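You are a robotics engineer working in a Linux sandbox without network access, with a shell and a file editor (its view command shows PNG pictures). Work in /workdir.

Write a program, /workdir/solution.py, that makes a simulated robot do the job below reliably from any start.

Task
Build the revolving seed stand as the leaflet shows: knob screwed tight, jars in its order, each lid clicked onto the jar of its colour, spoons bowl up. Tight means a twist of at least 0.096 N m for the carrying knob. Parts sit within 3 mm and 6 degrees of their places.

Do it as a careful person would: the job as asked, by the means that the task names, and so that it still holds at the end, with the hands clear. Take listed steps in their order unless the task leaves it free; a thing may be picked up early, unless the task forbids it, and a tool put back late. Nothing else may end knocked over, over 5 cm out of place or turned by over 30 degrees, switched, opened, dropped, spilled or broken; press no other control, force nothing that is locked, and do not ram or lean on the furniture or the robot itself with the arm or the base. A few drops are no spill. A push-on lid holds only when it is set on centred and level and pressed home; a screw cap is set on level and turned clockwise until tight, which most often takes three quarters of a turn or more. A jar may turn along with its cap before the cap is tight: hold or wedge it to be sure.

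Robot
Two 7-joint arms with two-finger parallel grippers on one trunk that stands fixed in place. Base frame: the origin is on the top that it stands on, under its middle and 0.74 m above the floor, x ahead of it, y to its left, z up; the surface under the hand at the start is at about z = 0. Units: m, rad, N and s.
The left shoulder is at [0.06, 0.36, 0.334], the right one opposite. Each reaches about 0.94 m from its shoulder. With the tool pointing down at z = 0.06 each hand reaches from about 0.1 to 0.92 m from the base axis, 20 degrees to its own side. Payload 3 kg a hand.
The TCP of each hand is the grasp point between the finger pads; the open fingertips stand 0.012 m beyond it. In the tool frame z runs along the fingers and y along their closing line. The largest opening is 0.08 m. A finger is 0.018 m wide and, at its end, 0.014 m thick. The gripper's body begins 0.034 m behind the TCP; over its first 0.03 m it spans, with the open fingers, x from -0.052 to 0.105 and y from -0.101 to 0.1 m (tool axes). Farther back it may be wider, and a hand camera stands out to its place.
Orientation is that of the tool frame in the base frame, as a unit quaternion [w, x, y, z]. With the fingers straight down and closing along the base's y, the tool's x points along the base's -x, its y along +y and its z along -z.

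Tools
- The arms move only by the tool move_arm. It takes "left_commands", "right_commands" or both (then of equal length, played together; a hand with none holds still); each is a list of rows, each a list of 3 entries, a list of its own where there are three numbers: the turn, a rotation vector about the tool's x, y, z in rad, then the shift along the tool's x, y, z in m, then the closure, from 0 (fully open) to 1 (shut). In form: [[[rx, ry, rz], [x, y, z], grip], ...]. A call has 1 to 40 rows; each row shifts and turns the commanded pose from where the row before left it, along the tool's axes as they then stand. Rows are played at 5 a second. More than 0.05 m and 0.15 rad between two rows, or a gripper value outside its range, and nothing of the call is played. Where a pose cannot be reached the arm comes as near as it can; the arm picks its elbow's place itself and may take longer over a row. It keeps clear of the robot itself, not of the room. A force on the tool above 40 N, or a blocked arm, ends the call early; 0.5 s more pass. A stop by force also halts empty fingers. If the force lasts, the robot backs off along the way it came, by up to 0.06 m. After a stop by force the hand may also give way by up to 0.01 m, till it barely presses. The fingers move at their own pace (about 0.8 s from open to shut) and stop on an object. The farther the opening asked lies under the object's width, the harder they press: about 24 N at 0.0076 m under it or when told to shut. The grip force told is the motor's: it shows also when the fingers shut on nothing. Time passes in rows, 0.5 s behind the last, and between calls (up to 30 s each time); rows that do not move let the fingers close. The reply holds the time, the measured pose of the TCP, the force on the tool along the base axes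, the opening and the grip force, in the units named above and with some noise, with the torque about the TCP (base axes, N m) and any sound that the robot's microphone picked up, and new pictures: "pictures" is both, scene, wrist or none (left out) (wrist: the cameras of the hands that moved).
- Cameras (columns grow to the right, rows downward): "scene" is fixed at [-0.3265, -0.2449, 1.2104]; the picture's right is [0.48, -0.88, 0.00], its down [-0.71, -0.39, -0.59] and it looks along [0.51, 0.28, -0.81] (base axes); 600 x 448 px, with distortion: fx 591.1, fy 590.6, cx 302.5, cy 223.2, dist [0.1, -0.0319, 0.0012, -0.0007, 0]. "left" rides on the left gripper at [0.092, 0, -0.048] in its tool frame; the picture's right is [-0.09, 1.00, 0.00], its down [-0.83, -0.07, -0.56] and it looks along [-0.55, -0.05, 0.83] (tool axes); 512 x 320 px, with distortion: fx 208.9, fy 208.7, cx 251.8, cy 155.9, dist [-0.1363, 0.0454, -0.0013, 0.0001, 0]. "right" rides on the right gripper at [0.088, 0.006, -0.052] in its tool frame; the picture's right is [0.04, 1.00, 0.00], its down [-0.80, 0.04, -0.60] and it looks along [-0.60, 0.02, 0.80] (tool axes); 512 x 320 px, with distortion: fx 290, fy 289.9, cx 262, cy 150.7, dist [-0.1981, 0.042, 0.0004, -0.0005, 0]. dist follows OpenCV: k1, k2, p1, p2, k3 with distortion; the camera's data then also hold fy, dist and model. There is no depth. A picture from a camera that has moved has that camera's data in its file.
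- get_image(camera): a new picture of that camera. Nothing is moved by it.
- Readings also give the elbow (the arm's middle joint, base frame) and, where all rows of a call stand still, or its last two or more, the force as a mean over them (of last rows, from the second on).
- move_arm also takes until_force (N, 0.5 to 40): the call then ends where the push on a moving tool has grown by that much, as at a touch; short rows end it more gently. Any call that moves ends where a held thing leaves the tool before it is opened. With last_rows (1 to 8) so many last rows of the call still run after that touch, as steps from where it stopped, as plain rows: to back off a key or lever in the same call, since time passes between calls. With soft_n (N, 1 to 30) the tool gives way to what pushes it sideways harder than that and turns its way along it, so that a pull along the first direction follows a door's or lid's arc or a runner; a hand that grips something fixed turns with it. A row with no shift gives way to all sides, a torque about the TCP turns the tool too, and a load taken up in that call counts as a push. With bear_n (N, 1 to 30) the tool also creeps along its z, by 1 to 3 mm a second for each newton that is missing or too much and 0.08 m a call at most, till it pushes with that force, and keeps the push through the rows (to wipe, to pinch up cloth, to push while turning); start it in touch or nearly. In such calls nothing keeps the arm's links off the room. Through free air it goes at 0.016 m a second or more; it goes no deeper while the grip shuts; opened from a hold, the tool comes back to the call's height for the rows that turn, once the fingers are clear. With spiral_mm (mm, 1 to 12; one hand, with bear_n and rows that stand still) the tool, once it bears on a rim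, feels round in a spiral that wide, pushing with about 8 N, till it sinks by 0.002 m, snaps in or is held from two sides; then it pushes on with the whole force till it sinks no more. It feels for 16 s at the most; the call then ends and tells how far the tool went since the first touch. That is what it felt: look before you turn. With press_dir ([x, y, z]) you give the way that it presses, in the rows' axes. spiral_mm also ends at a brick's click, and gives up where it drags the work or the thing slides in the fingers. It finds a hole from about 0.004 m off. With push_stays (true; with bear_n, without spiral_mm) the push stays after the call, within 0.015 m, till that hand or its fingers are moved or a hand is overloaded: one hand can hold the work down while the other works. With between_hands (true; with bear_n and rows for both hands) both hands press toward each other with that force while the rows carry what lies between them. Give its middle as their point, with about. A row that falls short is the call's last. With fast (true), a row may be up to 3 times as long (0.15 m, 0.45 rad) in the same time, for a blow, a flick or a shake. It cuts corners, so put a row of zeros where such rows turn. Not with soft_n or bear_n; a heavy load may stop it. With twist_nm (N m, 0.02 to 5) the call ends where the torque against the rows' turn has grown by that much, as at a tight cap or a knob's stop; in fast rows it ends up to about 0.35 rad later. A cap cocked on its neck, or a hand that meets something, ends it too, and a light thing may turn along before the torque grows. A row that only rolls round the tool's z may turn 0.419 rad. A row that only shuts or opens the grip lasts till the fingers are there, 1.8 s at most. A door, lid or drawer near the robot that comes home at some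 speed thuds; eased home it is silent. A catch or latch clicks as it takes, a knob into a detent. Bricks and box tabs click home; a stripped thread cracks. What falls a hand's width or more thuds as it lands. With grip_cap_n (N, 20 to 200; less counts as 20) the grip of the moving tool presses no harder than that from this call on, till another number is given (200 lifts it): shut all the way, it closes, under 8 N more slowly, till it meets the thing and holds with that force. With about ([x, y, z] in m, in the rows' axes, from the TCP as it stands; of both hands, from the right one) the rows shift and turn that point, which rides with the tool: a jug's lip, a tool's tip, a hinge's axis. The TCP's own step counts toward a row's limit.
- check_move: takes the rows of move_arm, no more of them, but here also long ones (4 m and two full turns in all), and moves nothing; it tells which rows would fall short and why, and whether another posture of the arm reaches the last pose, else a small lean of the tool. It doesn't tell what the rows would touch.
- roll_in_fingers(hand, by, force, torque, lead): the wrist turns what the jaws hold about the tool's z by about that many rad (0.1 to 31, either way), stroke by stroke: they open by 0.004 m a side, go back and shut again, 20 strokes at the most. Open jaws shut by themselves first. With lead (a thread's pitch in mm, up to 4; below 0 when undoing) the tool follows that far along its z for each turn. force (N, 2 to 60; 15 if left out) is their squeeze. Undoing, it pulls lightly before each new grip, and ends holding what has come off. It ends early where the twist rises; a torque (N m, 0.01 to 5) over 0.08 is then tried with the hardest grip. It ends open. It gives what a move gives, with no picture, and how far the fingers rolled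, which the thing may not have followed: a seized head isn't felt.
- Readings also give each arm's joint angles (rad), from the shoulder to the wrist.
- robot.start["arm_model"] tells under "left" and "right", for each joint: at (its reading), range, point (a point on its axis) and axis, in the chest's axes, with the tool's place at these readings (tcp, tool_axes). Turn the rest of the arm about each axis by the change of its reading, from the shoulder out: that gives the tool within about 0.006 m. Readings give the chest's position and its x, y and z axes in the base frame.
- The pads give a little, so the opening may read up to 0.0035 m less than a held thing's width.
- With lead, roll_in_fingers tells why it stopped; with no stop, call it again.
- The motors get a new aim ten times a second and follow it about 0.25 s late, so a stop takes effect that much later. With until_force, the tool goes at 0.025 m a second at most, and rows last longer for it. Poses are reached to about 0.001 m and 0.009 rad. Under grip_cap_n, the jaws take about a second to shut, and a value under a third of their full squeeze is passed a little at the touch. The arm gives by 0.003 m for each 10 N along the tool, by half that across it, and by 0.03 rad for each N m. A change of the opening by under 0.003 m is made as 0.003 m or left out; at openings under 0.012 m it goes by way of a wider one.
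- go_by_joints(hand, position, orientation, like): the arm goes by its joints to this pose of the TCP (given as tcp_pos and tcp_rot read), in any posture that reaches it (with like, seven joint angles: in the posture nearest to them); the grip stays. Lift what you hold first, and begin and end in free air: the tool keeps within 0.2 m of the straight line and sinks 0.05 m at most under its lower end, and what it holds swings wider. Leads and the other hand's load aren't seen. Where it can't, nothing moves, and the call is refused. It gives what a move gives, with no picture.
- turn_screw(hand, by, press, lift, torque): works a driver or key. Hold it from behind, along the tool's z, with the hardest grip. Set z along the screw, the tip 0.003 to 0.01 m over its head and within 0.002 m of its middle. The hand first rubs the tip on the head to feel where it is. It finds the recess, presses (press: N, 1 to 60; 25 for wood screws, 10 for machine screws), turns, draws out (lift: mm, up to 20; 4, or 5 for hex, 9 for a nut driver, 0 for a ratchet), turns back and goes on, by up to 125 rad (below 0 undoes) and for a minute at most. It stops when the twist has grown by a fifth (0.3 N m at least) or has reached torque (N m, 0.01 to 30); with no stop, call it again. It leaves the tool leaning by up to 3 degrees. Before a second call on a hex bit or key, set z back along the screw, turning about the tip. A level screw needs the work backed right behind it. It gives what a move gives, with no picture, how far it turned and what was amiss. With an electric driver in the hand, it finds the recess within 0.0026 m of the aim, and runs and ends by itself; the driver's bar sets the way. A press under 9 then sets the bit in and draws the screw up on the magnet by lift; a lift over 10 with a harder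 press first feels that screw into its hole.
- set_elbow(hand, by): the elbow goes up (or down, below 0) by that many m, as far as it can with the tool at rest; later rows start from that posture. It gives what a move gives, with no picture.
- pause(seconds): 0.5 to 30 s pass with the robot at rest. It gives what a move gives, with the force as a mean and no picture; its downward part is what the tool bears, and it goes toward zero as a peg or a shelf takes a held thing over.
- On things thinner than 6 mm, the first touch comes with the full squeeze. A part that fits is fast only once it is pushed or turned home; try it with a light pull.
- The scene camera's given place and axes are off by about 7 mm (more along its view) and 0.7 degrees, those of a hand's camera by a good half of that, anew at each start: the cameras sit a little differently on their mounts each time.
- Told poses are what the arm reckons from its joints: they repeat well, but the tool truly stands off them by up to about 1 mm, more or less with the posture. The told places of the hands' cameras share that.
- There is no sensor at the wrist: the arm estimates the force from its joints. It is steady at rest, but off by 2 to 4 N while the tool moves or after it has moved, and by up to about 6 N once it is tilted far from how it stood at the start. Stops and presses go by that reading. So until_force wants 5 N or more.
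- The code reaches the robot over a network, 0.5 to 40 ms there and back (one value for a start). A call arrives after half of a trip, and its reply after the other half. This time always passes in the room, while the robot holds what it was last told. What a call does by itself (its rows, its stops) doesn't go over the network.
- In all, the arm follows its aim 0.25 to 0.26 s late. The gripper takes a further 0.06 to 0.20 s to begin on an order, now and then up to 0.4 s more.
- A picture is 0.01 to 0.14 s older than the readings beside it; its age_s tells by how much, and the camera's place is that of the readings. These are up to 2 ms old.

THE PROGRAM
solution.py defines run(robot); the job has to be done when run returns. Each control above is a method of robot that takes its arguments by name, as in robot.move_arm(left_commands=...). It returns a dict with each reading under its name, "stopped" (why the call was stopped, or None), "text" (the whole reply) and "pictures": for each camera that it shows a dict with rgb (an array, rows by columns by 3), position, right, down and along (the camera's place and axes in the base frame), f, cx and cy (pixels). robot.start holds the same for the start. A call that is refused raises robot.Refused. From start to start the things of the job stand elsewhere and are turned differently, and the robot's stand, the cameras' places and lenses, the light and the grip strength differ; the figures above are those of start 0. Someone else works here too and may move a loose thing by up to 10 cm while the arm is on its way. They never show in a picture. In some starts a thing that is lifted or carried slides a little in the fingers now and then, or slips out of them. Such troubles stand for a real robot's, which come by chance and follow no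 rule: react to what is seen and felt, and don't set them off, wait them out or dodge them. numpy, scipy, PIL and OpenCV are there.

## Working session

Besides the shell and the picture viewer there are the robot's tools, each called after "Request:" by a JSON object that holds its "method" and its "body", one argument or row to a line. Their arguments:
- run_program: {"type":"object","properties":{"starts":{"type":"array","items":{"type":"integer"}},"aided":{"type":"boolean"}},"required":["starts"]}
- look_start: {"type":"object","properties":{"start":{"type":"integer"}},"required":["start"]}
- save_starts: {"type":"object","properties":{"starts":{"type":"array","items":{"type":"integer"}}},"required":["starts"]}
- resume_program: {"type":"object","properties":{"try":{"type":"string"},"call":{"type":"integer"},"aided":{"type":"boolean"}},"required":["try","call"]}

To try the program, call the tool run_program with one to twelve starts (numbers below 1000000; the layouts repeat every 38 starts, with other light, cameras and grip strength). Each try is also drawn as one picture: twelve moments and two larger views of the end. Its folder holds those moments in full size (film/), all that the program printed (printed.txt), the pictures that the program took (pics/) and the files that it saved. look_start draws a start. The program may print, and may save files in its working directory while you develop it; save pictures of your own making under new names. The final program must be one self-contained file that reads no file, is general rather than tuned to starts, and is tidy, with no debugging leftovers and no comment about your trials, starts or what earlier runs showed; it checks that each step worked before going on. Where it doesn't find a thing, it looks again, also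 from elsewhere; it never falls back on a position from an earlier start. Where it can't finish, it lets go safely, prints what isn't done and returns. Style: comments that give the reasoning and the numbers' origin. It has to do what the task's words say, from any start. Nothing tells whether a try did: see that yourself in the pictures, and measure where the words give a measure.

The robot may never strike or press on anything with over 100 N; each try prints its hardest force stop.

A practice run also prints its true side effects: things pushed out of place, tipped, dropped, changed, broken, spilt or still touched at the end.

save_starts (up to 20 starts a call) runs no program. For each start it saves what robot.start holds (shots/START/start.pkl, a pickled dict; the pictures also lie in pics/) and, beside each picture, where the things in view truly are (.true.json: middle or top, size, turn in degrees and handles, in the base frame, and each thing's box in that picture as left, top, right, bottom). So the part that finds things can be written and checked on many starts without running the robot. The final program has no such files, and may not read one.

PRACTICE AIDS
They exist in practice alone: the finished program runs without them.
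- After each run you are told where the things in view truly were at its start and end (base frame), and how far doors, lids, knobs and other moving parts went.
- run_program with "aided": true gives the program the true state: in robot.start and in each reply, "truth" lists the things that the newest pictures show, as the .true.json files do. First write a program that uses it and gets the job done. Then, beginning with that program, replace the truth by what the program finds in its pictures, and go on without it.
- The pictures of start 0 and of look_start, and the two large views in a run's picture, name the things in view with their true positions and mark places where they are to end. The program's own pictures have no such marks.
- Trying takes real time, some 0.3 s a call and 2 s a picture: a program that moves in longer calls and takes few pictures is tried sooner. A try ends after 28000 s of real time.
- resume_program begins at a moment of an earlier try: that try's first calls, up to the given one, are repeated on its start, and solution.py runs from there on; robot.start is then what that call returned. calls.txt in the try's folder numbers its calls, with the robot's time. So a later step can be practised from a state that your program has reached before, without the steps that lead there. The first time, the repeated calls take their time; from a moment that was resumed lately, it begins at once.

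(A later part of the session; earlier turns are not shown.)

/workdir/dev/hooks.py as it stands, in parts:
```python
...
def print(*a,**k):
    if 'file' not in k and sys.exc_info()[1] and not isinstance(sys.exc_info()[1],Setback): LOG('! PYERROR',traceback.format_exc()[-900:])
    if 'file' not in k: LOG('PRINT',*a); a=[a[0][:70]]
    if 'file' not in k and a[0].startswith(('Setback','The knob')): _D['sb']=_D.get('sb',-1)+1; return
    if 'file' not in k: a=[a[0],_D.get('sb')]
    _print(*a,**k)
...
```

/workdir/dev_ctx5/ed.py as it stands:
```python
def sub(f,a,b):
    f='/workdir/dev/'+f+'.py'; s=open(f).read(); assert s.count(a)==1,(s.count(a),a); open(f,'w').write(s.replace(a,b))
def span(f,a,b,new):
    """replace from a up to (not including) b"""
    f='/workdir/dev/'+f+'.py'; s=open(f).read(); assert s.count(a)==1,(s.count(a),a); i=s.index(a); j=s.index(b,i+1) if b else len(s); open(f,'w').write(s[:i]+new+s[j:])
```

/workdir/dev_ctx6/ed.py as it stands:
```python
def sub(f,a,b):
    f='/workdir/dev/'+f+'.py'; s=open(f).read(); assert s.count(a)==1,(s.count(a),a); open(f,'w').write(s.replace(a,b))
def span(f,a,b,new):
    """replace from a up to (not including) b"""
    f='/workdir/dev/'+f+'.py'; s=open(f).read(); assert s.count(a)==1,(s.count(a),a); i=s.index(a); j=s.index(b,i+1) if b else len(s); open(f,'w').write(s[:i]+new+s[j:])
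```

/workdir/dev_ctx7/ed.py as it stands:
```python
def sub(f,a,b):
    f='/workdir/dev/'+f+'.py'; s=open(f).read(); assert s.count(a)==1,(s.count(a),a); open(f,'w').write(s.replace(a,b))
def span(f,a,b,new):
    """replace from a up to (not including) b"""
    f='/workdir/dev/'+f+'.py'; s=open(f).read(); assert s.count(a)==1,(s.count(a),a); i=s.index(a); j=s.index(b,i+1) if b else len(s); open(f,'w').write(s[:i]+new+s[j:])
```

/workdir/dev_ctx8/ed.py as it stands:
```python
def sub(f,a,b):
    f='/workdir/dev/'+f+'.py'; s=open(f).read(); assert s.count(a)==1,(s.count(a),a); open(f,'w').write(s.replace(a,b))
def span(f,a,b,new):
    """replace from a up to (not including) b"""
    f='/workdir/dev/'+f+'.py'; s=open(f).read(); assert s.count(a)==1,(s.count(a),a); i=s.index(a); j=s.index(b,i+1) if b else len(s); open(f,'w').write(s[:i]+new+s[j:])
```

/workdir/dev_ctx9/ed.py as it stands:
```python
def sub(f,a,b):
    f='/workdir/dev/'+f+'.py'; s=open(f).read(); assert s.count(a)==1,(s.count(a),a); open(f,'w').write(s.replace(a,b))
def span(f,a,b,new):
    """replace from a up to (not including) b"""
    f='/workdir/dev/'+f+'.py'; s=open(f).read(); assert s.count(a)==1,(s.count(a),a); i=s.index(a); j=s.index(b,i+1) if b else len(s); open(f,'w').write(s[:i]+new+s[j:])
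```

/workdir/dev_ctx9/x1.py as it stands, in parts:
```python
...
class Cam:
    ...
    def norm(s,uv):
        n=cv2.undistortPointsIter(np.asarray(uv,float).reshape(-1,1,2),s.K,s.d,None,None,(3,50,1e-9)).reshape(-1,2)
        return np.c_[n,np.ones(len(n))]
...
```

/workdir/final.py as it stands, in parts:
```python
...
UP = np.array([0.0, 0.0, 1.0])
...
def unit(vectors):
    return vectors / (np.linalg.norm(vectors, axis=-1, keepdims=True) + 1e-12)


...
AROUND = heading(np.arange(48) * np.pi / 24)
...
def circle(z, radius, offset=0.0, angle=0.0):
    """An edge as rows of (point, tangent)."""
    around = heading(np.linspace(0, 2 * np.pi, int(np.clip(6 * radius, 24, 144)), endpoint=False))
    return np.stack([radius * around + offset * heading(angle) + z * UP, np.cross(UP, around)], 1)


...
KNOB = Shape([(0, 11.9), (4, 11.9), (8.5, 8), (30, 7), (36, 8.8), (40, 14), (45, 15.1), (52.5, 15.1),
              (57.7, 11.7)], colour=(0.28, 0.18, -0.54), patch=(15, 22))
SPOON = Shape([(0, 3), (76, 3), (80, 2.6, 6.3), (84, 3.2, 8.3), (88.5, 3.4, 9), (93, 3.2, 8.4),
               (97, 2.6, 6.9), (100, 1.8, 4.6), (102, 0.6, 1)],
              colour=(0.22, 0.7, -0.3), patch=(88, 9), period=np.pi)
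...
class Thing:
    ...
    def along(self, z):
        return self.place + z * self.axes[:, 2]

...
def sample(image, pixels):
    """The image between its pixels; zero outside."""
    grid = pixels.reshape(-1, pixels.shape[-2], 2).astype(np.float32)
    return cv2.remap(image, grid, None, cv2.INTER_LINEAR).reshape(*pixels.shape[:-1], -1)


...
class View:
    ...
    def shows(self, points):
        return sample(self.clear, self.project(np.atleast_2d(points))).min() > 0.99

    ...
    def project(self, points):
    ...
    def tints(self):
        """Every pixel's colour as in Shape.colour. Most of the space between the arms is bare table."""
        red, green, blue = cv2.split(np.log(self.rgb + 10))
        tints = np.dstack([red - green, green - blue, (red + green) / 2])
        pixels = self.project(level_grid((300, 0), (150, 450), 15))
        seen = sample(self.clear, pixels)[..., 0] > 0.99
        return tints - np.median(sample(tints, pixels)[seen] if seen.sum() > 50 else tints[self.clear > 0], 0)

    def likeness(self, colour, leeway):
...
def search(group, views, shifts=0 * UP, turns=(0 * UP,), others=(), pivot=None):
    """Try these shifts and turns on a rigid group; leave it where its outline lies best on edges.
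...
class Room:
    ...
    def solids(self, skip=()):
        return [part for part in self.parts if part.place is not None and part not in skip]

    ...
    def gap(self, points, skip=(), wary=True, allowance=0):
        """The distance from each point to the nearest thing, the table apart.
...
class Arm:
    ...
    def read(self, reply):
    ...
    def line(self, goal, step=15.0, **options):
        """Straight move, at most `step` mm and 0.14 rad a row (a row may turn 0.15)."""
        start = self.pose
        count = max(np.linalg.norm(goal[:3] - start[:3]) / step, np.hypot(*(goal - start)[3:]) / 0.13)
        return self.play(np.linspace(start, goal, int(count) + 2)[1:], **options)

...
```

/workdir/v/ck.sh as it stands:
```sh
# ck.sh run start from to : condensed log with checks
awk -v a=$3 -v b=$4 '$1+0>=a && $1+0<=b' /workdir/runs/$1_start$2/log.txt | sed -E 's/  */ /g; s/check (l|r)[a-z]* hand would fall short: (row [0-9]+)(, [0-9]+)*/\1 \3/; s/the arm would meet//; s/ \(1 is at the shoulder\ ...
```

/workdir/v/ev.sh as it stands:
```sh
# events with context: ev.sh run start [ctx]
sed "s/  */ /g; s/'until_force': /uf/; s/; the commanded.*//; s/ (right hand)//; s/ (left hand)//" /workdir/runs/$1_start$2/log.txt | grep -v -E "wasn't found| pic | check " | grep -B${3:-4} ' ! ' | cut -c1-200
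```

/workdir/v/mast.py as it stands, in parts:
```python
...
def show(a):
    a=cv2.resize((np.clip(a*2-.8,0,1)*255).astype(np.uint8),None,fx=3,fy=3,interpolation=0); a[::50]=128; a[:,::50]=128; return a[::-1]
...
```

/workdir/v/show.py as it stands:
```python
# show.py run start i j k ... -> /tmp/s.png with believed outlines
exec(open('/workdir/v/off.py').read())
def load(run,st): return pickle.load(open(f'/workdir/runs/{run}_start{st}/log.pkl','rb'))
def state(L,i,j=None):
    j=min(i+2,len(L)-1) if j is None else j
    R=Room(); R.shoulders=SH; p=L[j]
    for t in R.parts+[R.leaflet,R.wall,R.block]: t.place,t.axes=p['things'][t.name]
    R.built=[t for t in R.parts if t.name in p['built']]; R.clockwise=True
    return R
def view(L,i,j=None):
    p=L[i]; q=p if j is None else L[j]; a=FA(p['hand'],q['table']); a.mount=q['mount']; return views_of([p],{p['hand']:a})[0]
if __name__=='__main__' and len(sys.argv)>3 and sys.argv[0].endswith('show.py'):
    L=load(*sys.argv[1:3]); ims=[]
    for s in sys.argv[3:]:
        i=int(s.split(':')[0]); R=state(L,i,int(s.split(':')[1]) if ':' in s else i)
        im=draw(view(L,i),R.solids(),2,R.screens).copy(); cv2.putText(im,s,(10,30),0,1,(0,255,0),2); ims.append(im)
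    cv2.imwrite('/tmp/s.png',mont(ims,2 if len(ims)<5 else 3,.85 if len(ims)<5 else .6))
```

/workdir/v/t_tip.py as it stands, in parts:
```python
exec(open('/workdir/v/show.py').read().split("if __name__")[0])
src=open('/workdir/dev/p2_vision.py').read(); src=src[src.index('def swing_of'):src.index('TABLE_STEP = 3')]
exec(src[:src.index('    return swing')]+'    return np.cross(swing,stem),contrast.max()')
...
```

View /tmp/s.png

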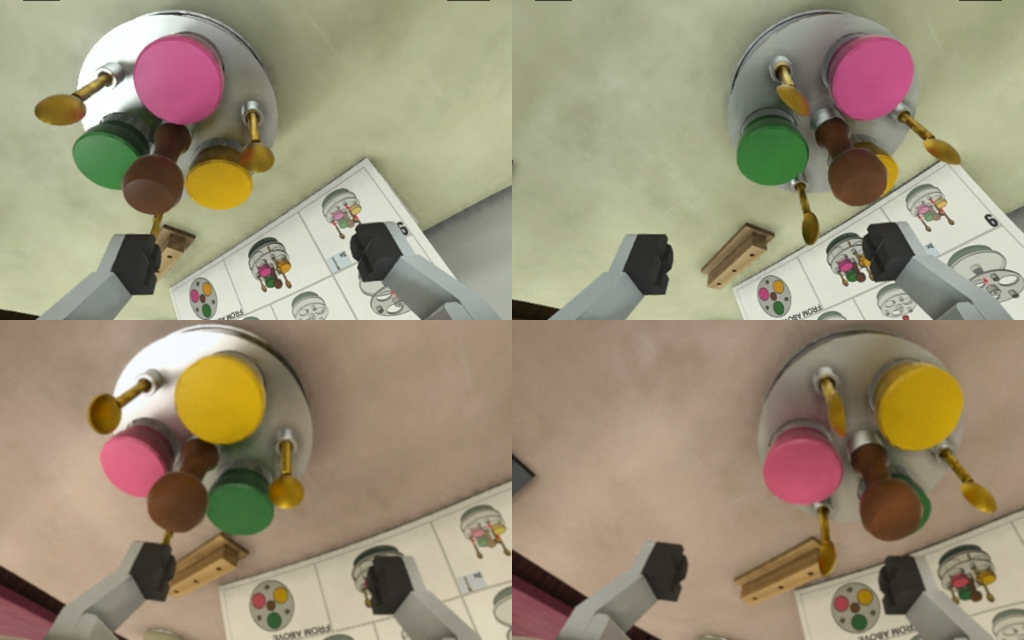

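```bash
cd /workdir && cat > v/t_col.py <<'E'
exec(open('/workdir/v/show.py').read().split("if __name__")[0])
import glob
out=[]
for d in sorted(glob.glob('/workdir/runs/04[5789]_start*')):
    run,st=d.split('/')[-1].split('_start'); L=load(run,st)
    k=next(i for i,p in enumerate(L) if p['things']['foot'][0] is not None)
    for i in list(range(k))+list(range(k,min(len(L),170),4)):
        p=L[i]; R=state(L,i,max(i,k)); v=view(L,i,max(i,k)); T=p['truth'] or []
        for t in R.solids():
            if t.name==p['load'] or t.propped and t not in R.built or t in R.built and t not in R.lids+R.spoons: continue
            if not any(np.linalg.norm(np.array(u['centre'])*1000-v.arm.table*UP-t.middle)<8 for u in T): continue
            z,r=t.shape.patch; c=t.along(z) if t.tilt<1 else t.middle
            pts=c+np.concatenate([s*min(r,t.shape.radius)*AROUND[::4] for s in((.3,.65) if t.shape not in(SPOON,KNOB) else (.1,.2))])
            if not v.shows(pts): continue
            ray=c+np.arange(5,200,4)[:,None]*unit(v.eye-c)
            if R.gap(ray,[t]+R.jars*(t in R.built),wary=False).min()<8: continue
            out.append((int(st),p['hand'],'spoon' if t.shape is SPOON else t.name,np.linalg.norm(v.eye-c),t in R.built,np.median(sample(v.tints,v.project(pts)),0)))
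pickle.dump(out,open('/workdir/v/cols.pkl','wb'))
E
OMP_NUM_THREADS=1 python3 v/t_col.py; cat > /tmp/k.py <<'E'
import pickle,numpy as np,cv2
o=pickle.load(open('/workdir/v/cols.pkl','rb')); np.set_printoptions(precision=2,suppress=True)
im=np.full((900,1500,3),255,np.uint8)
C={'green lid':(0,160,0),'pink lid':(200,0,255),'yellow lid':(0,200,255),'green jar':(120,200,0),'pink jar':(180,140,255),'yellow jar':(0,130,150),'spoon':(0,0,220),'knob':(20,60,120),'foot':(100,60,0),'sleeve':(0,0,0),'bearing':(255,100,100),'dish':(170,170,170),'plate':(200,200,140)}
for n in C:
    a=np.array([x[5] for x in o if x[2]==n]); print(n,len(a),*np.percentile(a,[2,50,98],axis=0).T)
    for t in a:
        cv2.circle(im,(int(375+300*t[0]),int(600-300*t[1])),1,C[n],-1); cv2.circle(im,(int(1200+250*t[2]),int(600-300*t[1])),1,C[n],-1)
for x in(375,1200): cv2.line(im,(x,0),(x,900),(0,0,0))
for y in(0,300,600): cv2.line(im,(0,y),(1500,y),(200,200,200))
cv2.imwrite('/tmp/s.png',im)
E
python3 /tmp/k.py
```

```text
green lid 689 [-0.67 -0.53 -0.35] [0.17 0.37 0.53] [-0.77 -0.44 -0.15]
pink lid 680 [0.42 0.59 0.75] [-0.61 -0.42 -0.26] [-0.34 -0.06  0.17]
yellow lid 579 [0.05 0.15 0.23] [0.42 0.85 1.47] [-0.15  0.2   0.4 ]
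green jar 464 [-0.34 -0.22 -0.13] [0.18 0.36 0.56] [-0.69 -0.32 -0.08]
pink jar 536 [0.17 0.23 0.42] [-0.29 -0.2  -0.11] [-0.35 -0.02  0.21]
yellow jar 480 [0.05 0.13 0.21] [0.32 0.54 0.83] [-0.33 -0.02  0.2 ]
spoon 1688 [0.01 0.2  0.31] [0.01 0.68 1.21] [-0.76 -0.44  0.06]
knob 656 [0.07 0.27 0.36] [0.02 0.16 0.37] [-0.99 -0.54 -0.19]
foot 112 [-0.31 -0.27 -0.18] [-0.05  0.05  0.1 ] [-0.95 -0.78 -0.55]
sleeve 480 [-0.09 -0.02  0.02] [-0.17 -0.1   0.01] [-1.44 -1.   -0.15]
bearing 343 [-0.11 -0.04  0.01] [-0.21 -0.1  -0.  ] [-0.29  0.04  0.56]
dish 234 [-0.11 -0.03  0.02] [-0.17 -0.09 -0.01] [-0.21  0.04  0.5 ]
plate 356 [-0.1  -0.04 -0.  ] [-0.16 -0.07 -0.01] [-0.25 -0.05  0.18]
```

View /tmp/s.png

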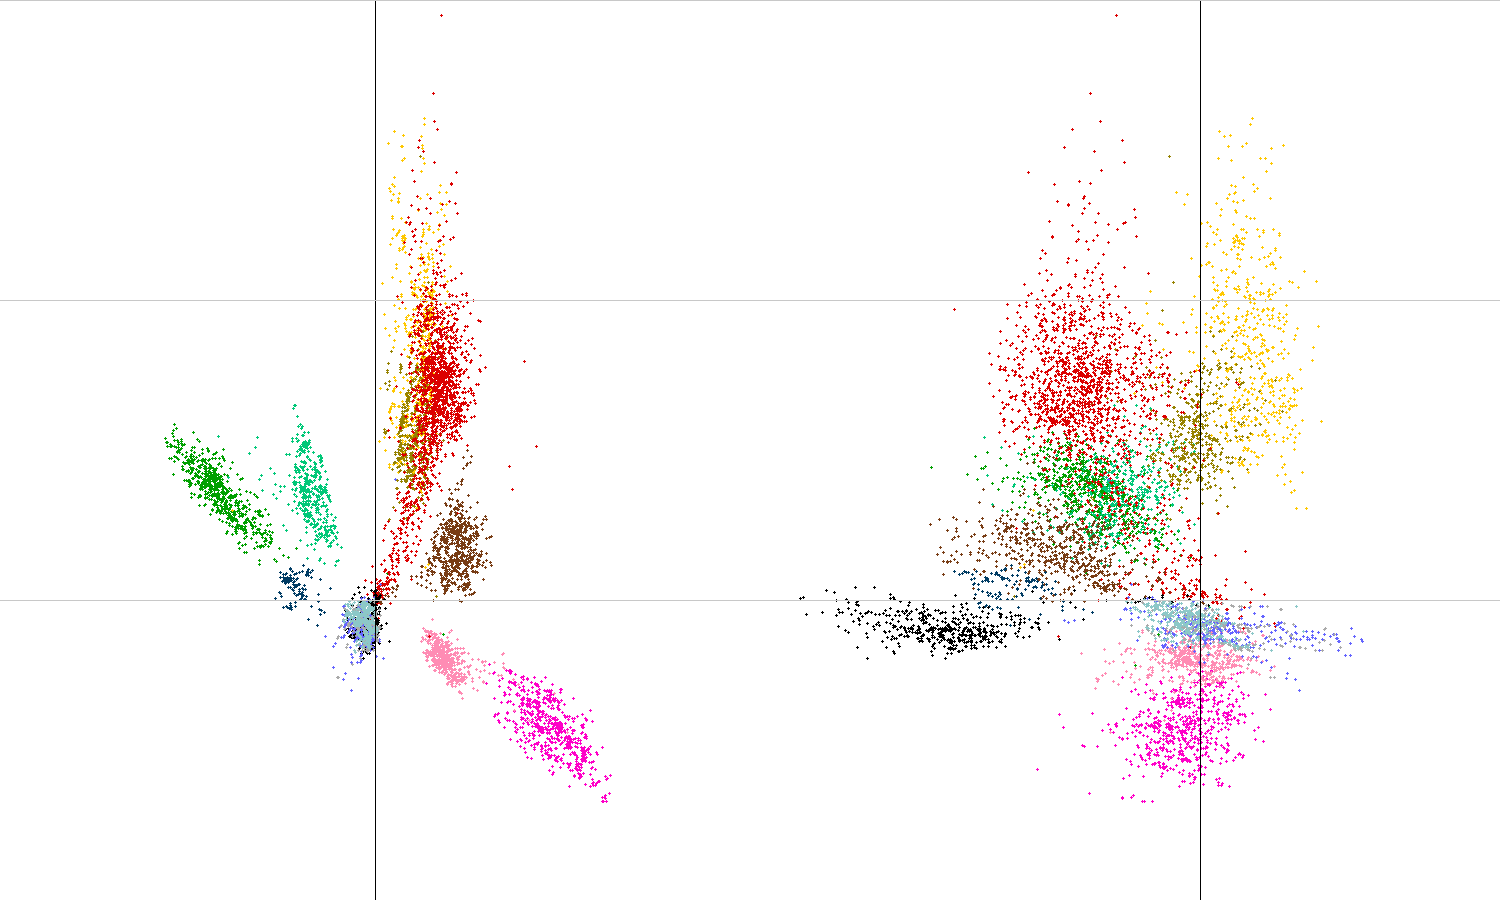

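```bash
cd /workdir && python3 - <<'E'
import sys; sys.path.insert(0,'/workdir/dev')
from ed import *
sub('p2_vision','''        return tints - np.median(sample(tints, pixels)[seen] if seen.sum() > 50 else tints[self.clear > 0], 0)
''','''        tints -= np.median(sample(tints, pixels)[seen] if seen.sum() > 50 else tints[self.clear > 0], 0)
        # A strong yellow has next to no blue, so that its ratio runs wild; beyond 0.8 it counts only a quarter.
        tints[..., 1] = np.minimum(tints[..., 1], 0.6 + tints[..., 1] / 4)
        return tints
''')
import re,glob,numpy as np
for d in sorted(glob.glob('/workdir/runs/04[789]_start*')):
    e=[];last=None
    for l in open(d+'/log.txt'):
        m=re.search(r'see_on_seat True \S+ (\D+?)( \d)?\[(.*?)\]t\S+ err\[(.*?)\]',l)
        if m: last=(m[1].split()[-1][:3],float(m[4].split()[2]),np.hypot(*map(float,m[4].split()[:2])))
        m=re.search(r'see_stand \S+ foot\[(.*?)\]',l)
        if m and last: e.append((*last,float(m[1].split()[2]))); last=None
    e=[x for x in e if x[2]<10][:22]; z=np.array([x[1] for x in e])
    if z.max()>2.4 or z.min()<-2.8: print(d[-11:],z.min(),np.median(z).round(1),[f'{x[0]}{x[1]}/{x[3]}' for x in e if x[1]>2.4][:9])
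E
sh v/ck.sh 049 33 575 604 | grep -v pic | cut -c1-130 | tail -19; sh v/ck.sh 049 40 460 472 | cut -c1-130| tail -9;  sh v/ck.sh 049 40 1125 1149 | cut -c1-130 | grep -v pic | tail -14
```

```text
048_start20 -0.3 1.6 ['pla3.5/0.6']
048_start24 -2.1 -0.0 ['pla2.7/0.0']
048_start26 -1.9 0.6 ['pla2.5/-0.6']
048_start27 -1.3 0.8 ['pla2.6/0.1']
 588 650.7 . l 2 [ 296.5 -121.3 74.8] F [-1. -2. 2.] M 0.13 w 47.0 0.0 
 589 650.7 < see_part 0.48 knob[ 318.4 -160.1 11.9]t86.0 err[-0.3 0.2 1.1]T86
 590 651.6 . l 1 [ 295.8 -120. 66.8] F [-1. -1. 2.] M 0.13 w 47.0 0.0 
 591 654.3 . l 11 {uf7} [ 296.3 -119.5 14.7] F [-1. -2. 4.] M 0.19 w 47.0 0.0 
 592 655.1 . l 1 [ 296. -118.1 13.5] F [ 0. -1. 4.] M 0.14 w 47.0 0.1 
 593 655.8 . l 1 [ 296.5 -119.2 14.7] F [-0. -1. 2.] M 0.07 w 47.0 0.1 
 594 657.4 . l 1 [ 296.5 -119.2 14.6] F [-0. -1. 2.] M 0.07 w 28.6 31.0 
 595 659.2 . l 6 [ 295.5 -118.8 49.3] F [ 1. -1. 2.] M -0.18 w 28.6 30.8 
 596 659.2 l  (row 20:  the robot's body; short by 0.0 0.052 NO
 597 659.2 l  (row 20:  the robot's body; short by 0.0 0.052 NO
 598 659.2 l  (row 22:  the robot's body; short by 0.0 0.122 NO
 599 659.2 l  (row 22:  the robot's body; short by 0.0 0.122 NO
 600 659.2 l , 29 (row 28:  the robot's body; short by 0.019 0.0 NO
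 601 659.2 l , 29 (row 28:  the robot's body; short by 0.019 0.0 NO
 602 659.2 l , 30 (row 29:  the robot's body; short by 0.019 0.0 NO
 603 659.2 l , 30 (row 29:  the robot's body; short by 0.019 0.0 NO
 603 659.2 ! set_down the left arm finds no clear way score 0.48 knob[ 318.4 -160.1 11.9]t86.0 err[-0.3 0.2 1.1]T86
 603 659.2 PRINT Setback: the left arm finds no clear way.
 604 661.5 . l 6 [ 296.3 -119. 79.9] F [ 0. -2. 1.] M 0.03 w 28.6 30.9 
 466 469.2 l , 11 (row 10: joint 6 at its end; short by 0.006 0.07 A
 467 469.2 l , 12 (row 11: joint 6 at its end; short by 0.002 0.07 A
 468 469.2 l , 11 (row 10: joint 6 at its end; short by 0.006 0.07 A
 469 469.2 l  (row 2: joint 6 at its end; short by 0.028 0.0 A
 470 469.2 l  (row 10: joint 6 at its end; short by 0.004 0.105 A
 471 469.2 l  (row 11: joint 6 at its end; short by 0.001 0.105 A
 472 469.2 l  (row 10: joint 6 at its end; short by 0.004 0.105 A
 472 469.2 ! take the left arm finds no clear way score 0.07 knob[530. 257. -0.]t0.0 err[ 6. -21. 15.]T86
 472 469.2 PRINT Setback: the left arm finds no clear way.
1134 1167.0 . l 11 {uf7} [ 231.4 -102.5 8.6] F [ 1. -2. -1.] M 0.06 w 63.8 0.0 
1135 1167.8 . l 1 [ 230.8 -101.6 8.6] F [ 2. -2. 0.] M 0.08 w 63.8 0.1 
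1136 1168.5 . l 1 [ 230. -102.5 9.8] F [ 2. -1. 0.] M 0.04 w 63.8 0.0 
1137 1169.2 . l 1 [ 230.4 -102. 8.8] F [ 2. -2. 0.] M 0.03 w 63.8 0.0 
1138 1170.8 . l 1 [ 230.3 -102.3 8.9] F [ 2. -1. -2.] M 0.11 w 46.0 34.8 
1139 1172.6 . l 6 [ 230.1 -101.9 44.4] F [ 2. -3. -1.] M -0.15 w 46.0 34.9 
1141 1178.2 . l 25 [278.9 49.5 160.7] F [ 0. 0. -0.] M -0.08 w 46.0 35.0 
1144 1185.7 . l 28 [277.2 148.5 159.8] F [ 2. -1. -0.] M 0.18 w 46.0 35.0 
1146 1185.7 l , 6 (row 1: joint 2, 4 at its end; short by 0.016 0.0 A
1147 1185.7 l  (row 1: joint 2, 4 at its end; short by 0.023 0.0 A
1148 1185.7 l  (row 1: joint 2, 4 at its end; short by 0.023 0.0 A
1149 1185.7 l  (row 1: joint 2, 4 at its end; short by 0.023 0.0 A
1149 1185.7 ! approach the left arm finds no clear way score 0.71 pink lid[ 230.4 -102. -0. ]t0.0 err[-0.6 0. 0.2]T0
1149 1185.7 PRINT Setback: the left arm finds no clear way.Traceback (most recent call last):
  File "<stdin>", line 18, in <module>
    return umr_maximum(a, axis, None, out, keepdims, initial, where)
ValueError: zero-size array to reduction operation maximum which has no identity
```

```bash
cd /workdir && cat > v/zerr.py <<'E'
import re,glob,sys,numpy as np
for d in sorted(glob.glob(f'/workdir/runs/{sys.argv[1]}_start*')):
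    e=[];last=None
    for l in open(d+'/log.txt'):
        m=re.search(r'see_on_seat True \S+ (\D+?)( \d)?\[(.*?)\]t\S+ err\[(.*?)\]',l)
        if m: last=(m[1].split()[-1][:3],float(m[4].split()[2]),np.hypot(*map(float,m[4].split()[:2])))
        m=re.search(r'see_stand \S+ foot\[(.*?)\]',l)
        if m and last: e.append((*last,float(m[1].split()[2]))); last=None
    e=[x for x in e if x[2]<10][:22]; z=np.array([0]+[x[1] for x in e])
    if z.max()>2.4 or z.min()<-2.8: print(d[-11:],z.min(),np.median(z).round(1),[f'{x[0]}{x[1]}/{x[3]}' for x in e if x[1]>2.4][:9])
E
python3 v/zerr.py 049; sh v/ck.sh 049 40 1150 1160 | cut -c1-130 | head -11; echo; sh v/ck.sh 049 31 1112 1136 | grep -v pic | cut -c1-130 | tail -13; echo; sh v/ck.sh 049 44 2150 2364 | grep "take ==\|see_load\|touch\|LIMIT\|see_part" | sed 's/stopped in row//; s/(left hand)//; s/{uf7}//; s/ F .*w / w/; s/spoon 2.*err//' | cut -c1-100 | grep -v "> see_load" | head -34
```

```text
049_start20 -0.1 1.5 ['pla3.7/0.4', 'jar3.3/2.2', 'spo3.2/3.4']
049_start31 -0.6 1.9 ['jar3.1/3.7', 'jar3.4/3.6', 'lid2.5/4.2', 'spo3.7/3.9', 'spo3.0/3.7', 'spo3.5/4.8', 'lid3.4/4.5', 'lid2.5/4.1', 'lid2.7/4.4']
049_start33 -1.7 0.2 ['pla2.5/0.4']
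049_start34 -1.2 0.7 ['pla3.7/0.6', 'spo3.3/2.9', 'spo3.3/2.7']
049_start40 -2.5 0.8 ['spo2.6/1.3']
049_start43 -3.1 0.6 []
1150 1187.7 . l 6 [276.7 149.7 190.7] F [ 1. 1. -2.] M -0.47 w 46.0 34.9 
1151 1187.7 l  (row 8:  the robot's body; short by 0.013 0.122 A
1152 1187.7 l  (row 8:  the robot's body; short by 0.013 0.122 A
1154 1195.8 . l 33 [375.4 25.7 253.8] F [ 0. -1. -1.] M 0.01 w 46.0 35.3 
1155 1202.9 . l 33 [ 229.6 -101.1 44.2] F [ 2. -1. 0.] M 0.13 w 46.0 34.9 
1156 1203.7 . l 1 [ 230.3 -102. 44.5] F [ 2. -0. 0.] M 0.22 w 46.0 35.0 
1157 1205.6 . l 7 {uf7} [ 230.8 -101.5 14.7] F [ 2. -2. 0.] M -0.05 w 46.0 34.9 
1158 1207.1 . l 5 {uf7} [ 230.4 -101.8 8.2] F [ 2. -1. 2.] M 0.06 w 46.0 34.7 
1159 1208.2 . l 1 [ 230.5 -101.8 7. ] F [ 2. -2. 0.] M 0.12 w 64.0 0.1 
1160 1210.0 . l 6 [ 230.3 -101.5 67.2] F [ 3. -0. -2.] M -0.02 w 64.0 0.0 

1122 1071.5 < start miss [ 0.6 0.2 17.5]
1123 1073.0 . l 5 {uf10} [393. 17.1 87.2] F [ 1. -2. 2.] M 0.17 w 40.7 41.4 
1124 1074.5 . l 9 {uf7} [392.9 17. 84.6] F [-0. -3. 2.] M -0.03 w 40.7 41.3 stopped in row 5 (left hand): touch
1124 1074.5 < lower felt 1.5
1125 1075.5 . l 1 [392.9 17. 84.5] F [-0. -3. 2.] M -0.05 w 49.8 0.1 
1126 1077.2 . l 6 [393.1 17.4 144.7] F [ 2. -1. -0.] M -0.09 w 49.8 0.0 
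1130 1078.4 . l 3 [393.1 67.1 144. ] F [ 1. -3. 1.] M 0.09 w 79.8 0.0 
1133 1079.8 . l 4 [392.8 -33.1 144.6] F [ 0. -1. 0.] M -0.04 w 79.8 0.1 
1136 1081.0 . l 3 [393.2 17.5 144.4] F [ 2. -2. 2.] M 0.05 w 79.8 0.2 
1136 1081.0 < see_on_seat True 0.68 yellow jar[390.4 17.3 33.1]t0.3 err[-0.5 0.4 3.1]T0
1136 1081.0 < see_stand 0.63 foot[348.6 21.4 3.7]t0.5 err[-0.5 1. 4.2]T0 plate yaw -124.9 t0.2 [-0.27 -0.88 59.22]
1136 1081.0 ! drive_home the yellow jar isn't home score 0.63 yellow jar[389.3 17.4 34.3]t0.2 err[-1.6 0.5 4.3]T0
1136 1081.0 PRINT Setback: the yellow jar isn't home.

2151 1914.1 . l 9  [309.5 41.9 96.1] w5.9 39.3  6 : touch
2191 1944.3 > take === spoon 2 left [ 394.9 -135.2 79.4 -1.3 0. ] -> [395.4 83.8 100.8 1. 0. ] seat=
2200 1958.3 < see_part 0.66 [-0.7 -0.8 -0. ]T0
2217 1981.7 < see_load 0.74 [13.06 4.02 70.33] [-0.18 -0.06 -0.98] [-0.8 -1.3 17.4]T4
2219 1988.0 . l 27  [398.4 78.9 143.4] w5.0 38.9  7 : touch
2231 1999.4 < see_load 0.74 [13.06 4.02 70.33] [-0.18 -0.06 -0.98] [-0.4 -1.8 17.3]T4
2237 2008.5 . l 27  [395. 75.3 142.8] w5.0 39.2  7 : touch
2249 2020.2 < see_load 0.73 [10.42 4.11 70.76] [-0.15 -0.06 -0.99] [-1.1 -1.6 17.5]T5
2250 2024.4 . l 19  [393.5 74.3 157.1] w5.0 39.0  18 : touch
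2251 2025.8 . l 36  [393.5 73.6 156.9] w5.0 38.8  4 : touch
2263 2036.8 < see_load 0.74 [10.42 4.11 70.76] [-0.15 -0.06 -0.99] [-0.7 -1.6 16.9]T5
2266 2043.6 . l 27  [399.8 82.5 142.9] w5.0 39.2  7 : touch
2278 2055.3 < see_load 0.74 [10.42 4.11 70.76] [-0.15 -0.06 -0.99] [-1. -1.8 17.9]T6
2280 2061.7 . l 27  [396.6 82.1 143. ] w5.0 39.1  7 : touch
2292 2073.3 < see_load 0.75 [10.42 4.11 70.76] [-0.15 -0.06 -0.99] [-1.2 -1.6 17.2]T6
2295 2080.2 . l 27  [401.2 79. 143. ] w5.0 38.7  7 : touch
2307 2091.6 < see_load 0.74 [10.42 4.11 70.76] [-0.15 -0.06 -0.99] [-0.9 -1.8 16.9]T6
2311 2099.2 . l 27  [395.6 79.3 143.3] w5.0 38.4  7 : touch
2323 2111.6 < see_load 0.75 [10.42 4.11 70.76] [-0.15 -0.06 -0.99] [-1.2 -1.5 17.1]T6
2326 2118.5 . l 27  [399.3 76.2 143.5] w5.0 39.0  7 : touch
2338 2130.0 < see_load 0.72 [10.42 4.11 70.76] [-0.15 -0.06 -0.99] [-1. -1.8 17.1]T6
2339 2134.6 . l 19  [390.5 70.1 151. ] w5.0 39.2  19 : touch
2340 2136.0 . l 31  [390.8 70.2 150.9] w5.0 38.9  4 : touch
2352 2147.1 < see_load 0.72 [10.42 4.11 70.76] [-0.15 -0.06 -0.99] [-1.2 -1.5 17.8]T5
2362 2170.8 . l 1 [ 391.4 -136.3 115.3] w5.0 38.6 LIMIT 40 N 
2362 2170.8 ! set_down the left arm LIMIT 40 N 
```

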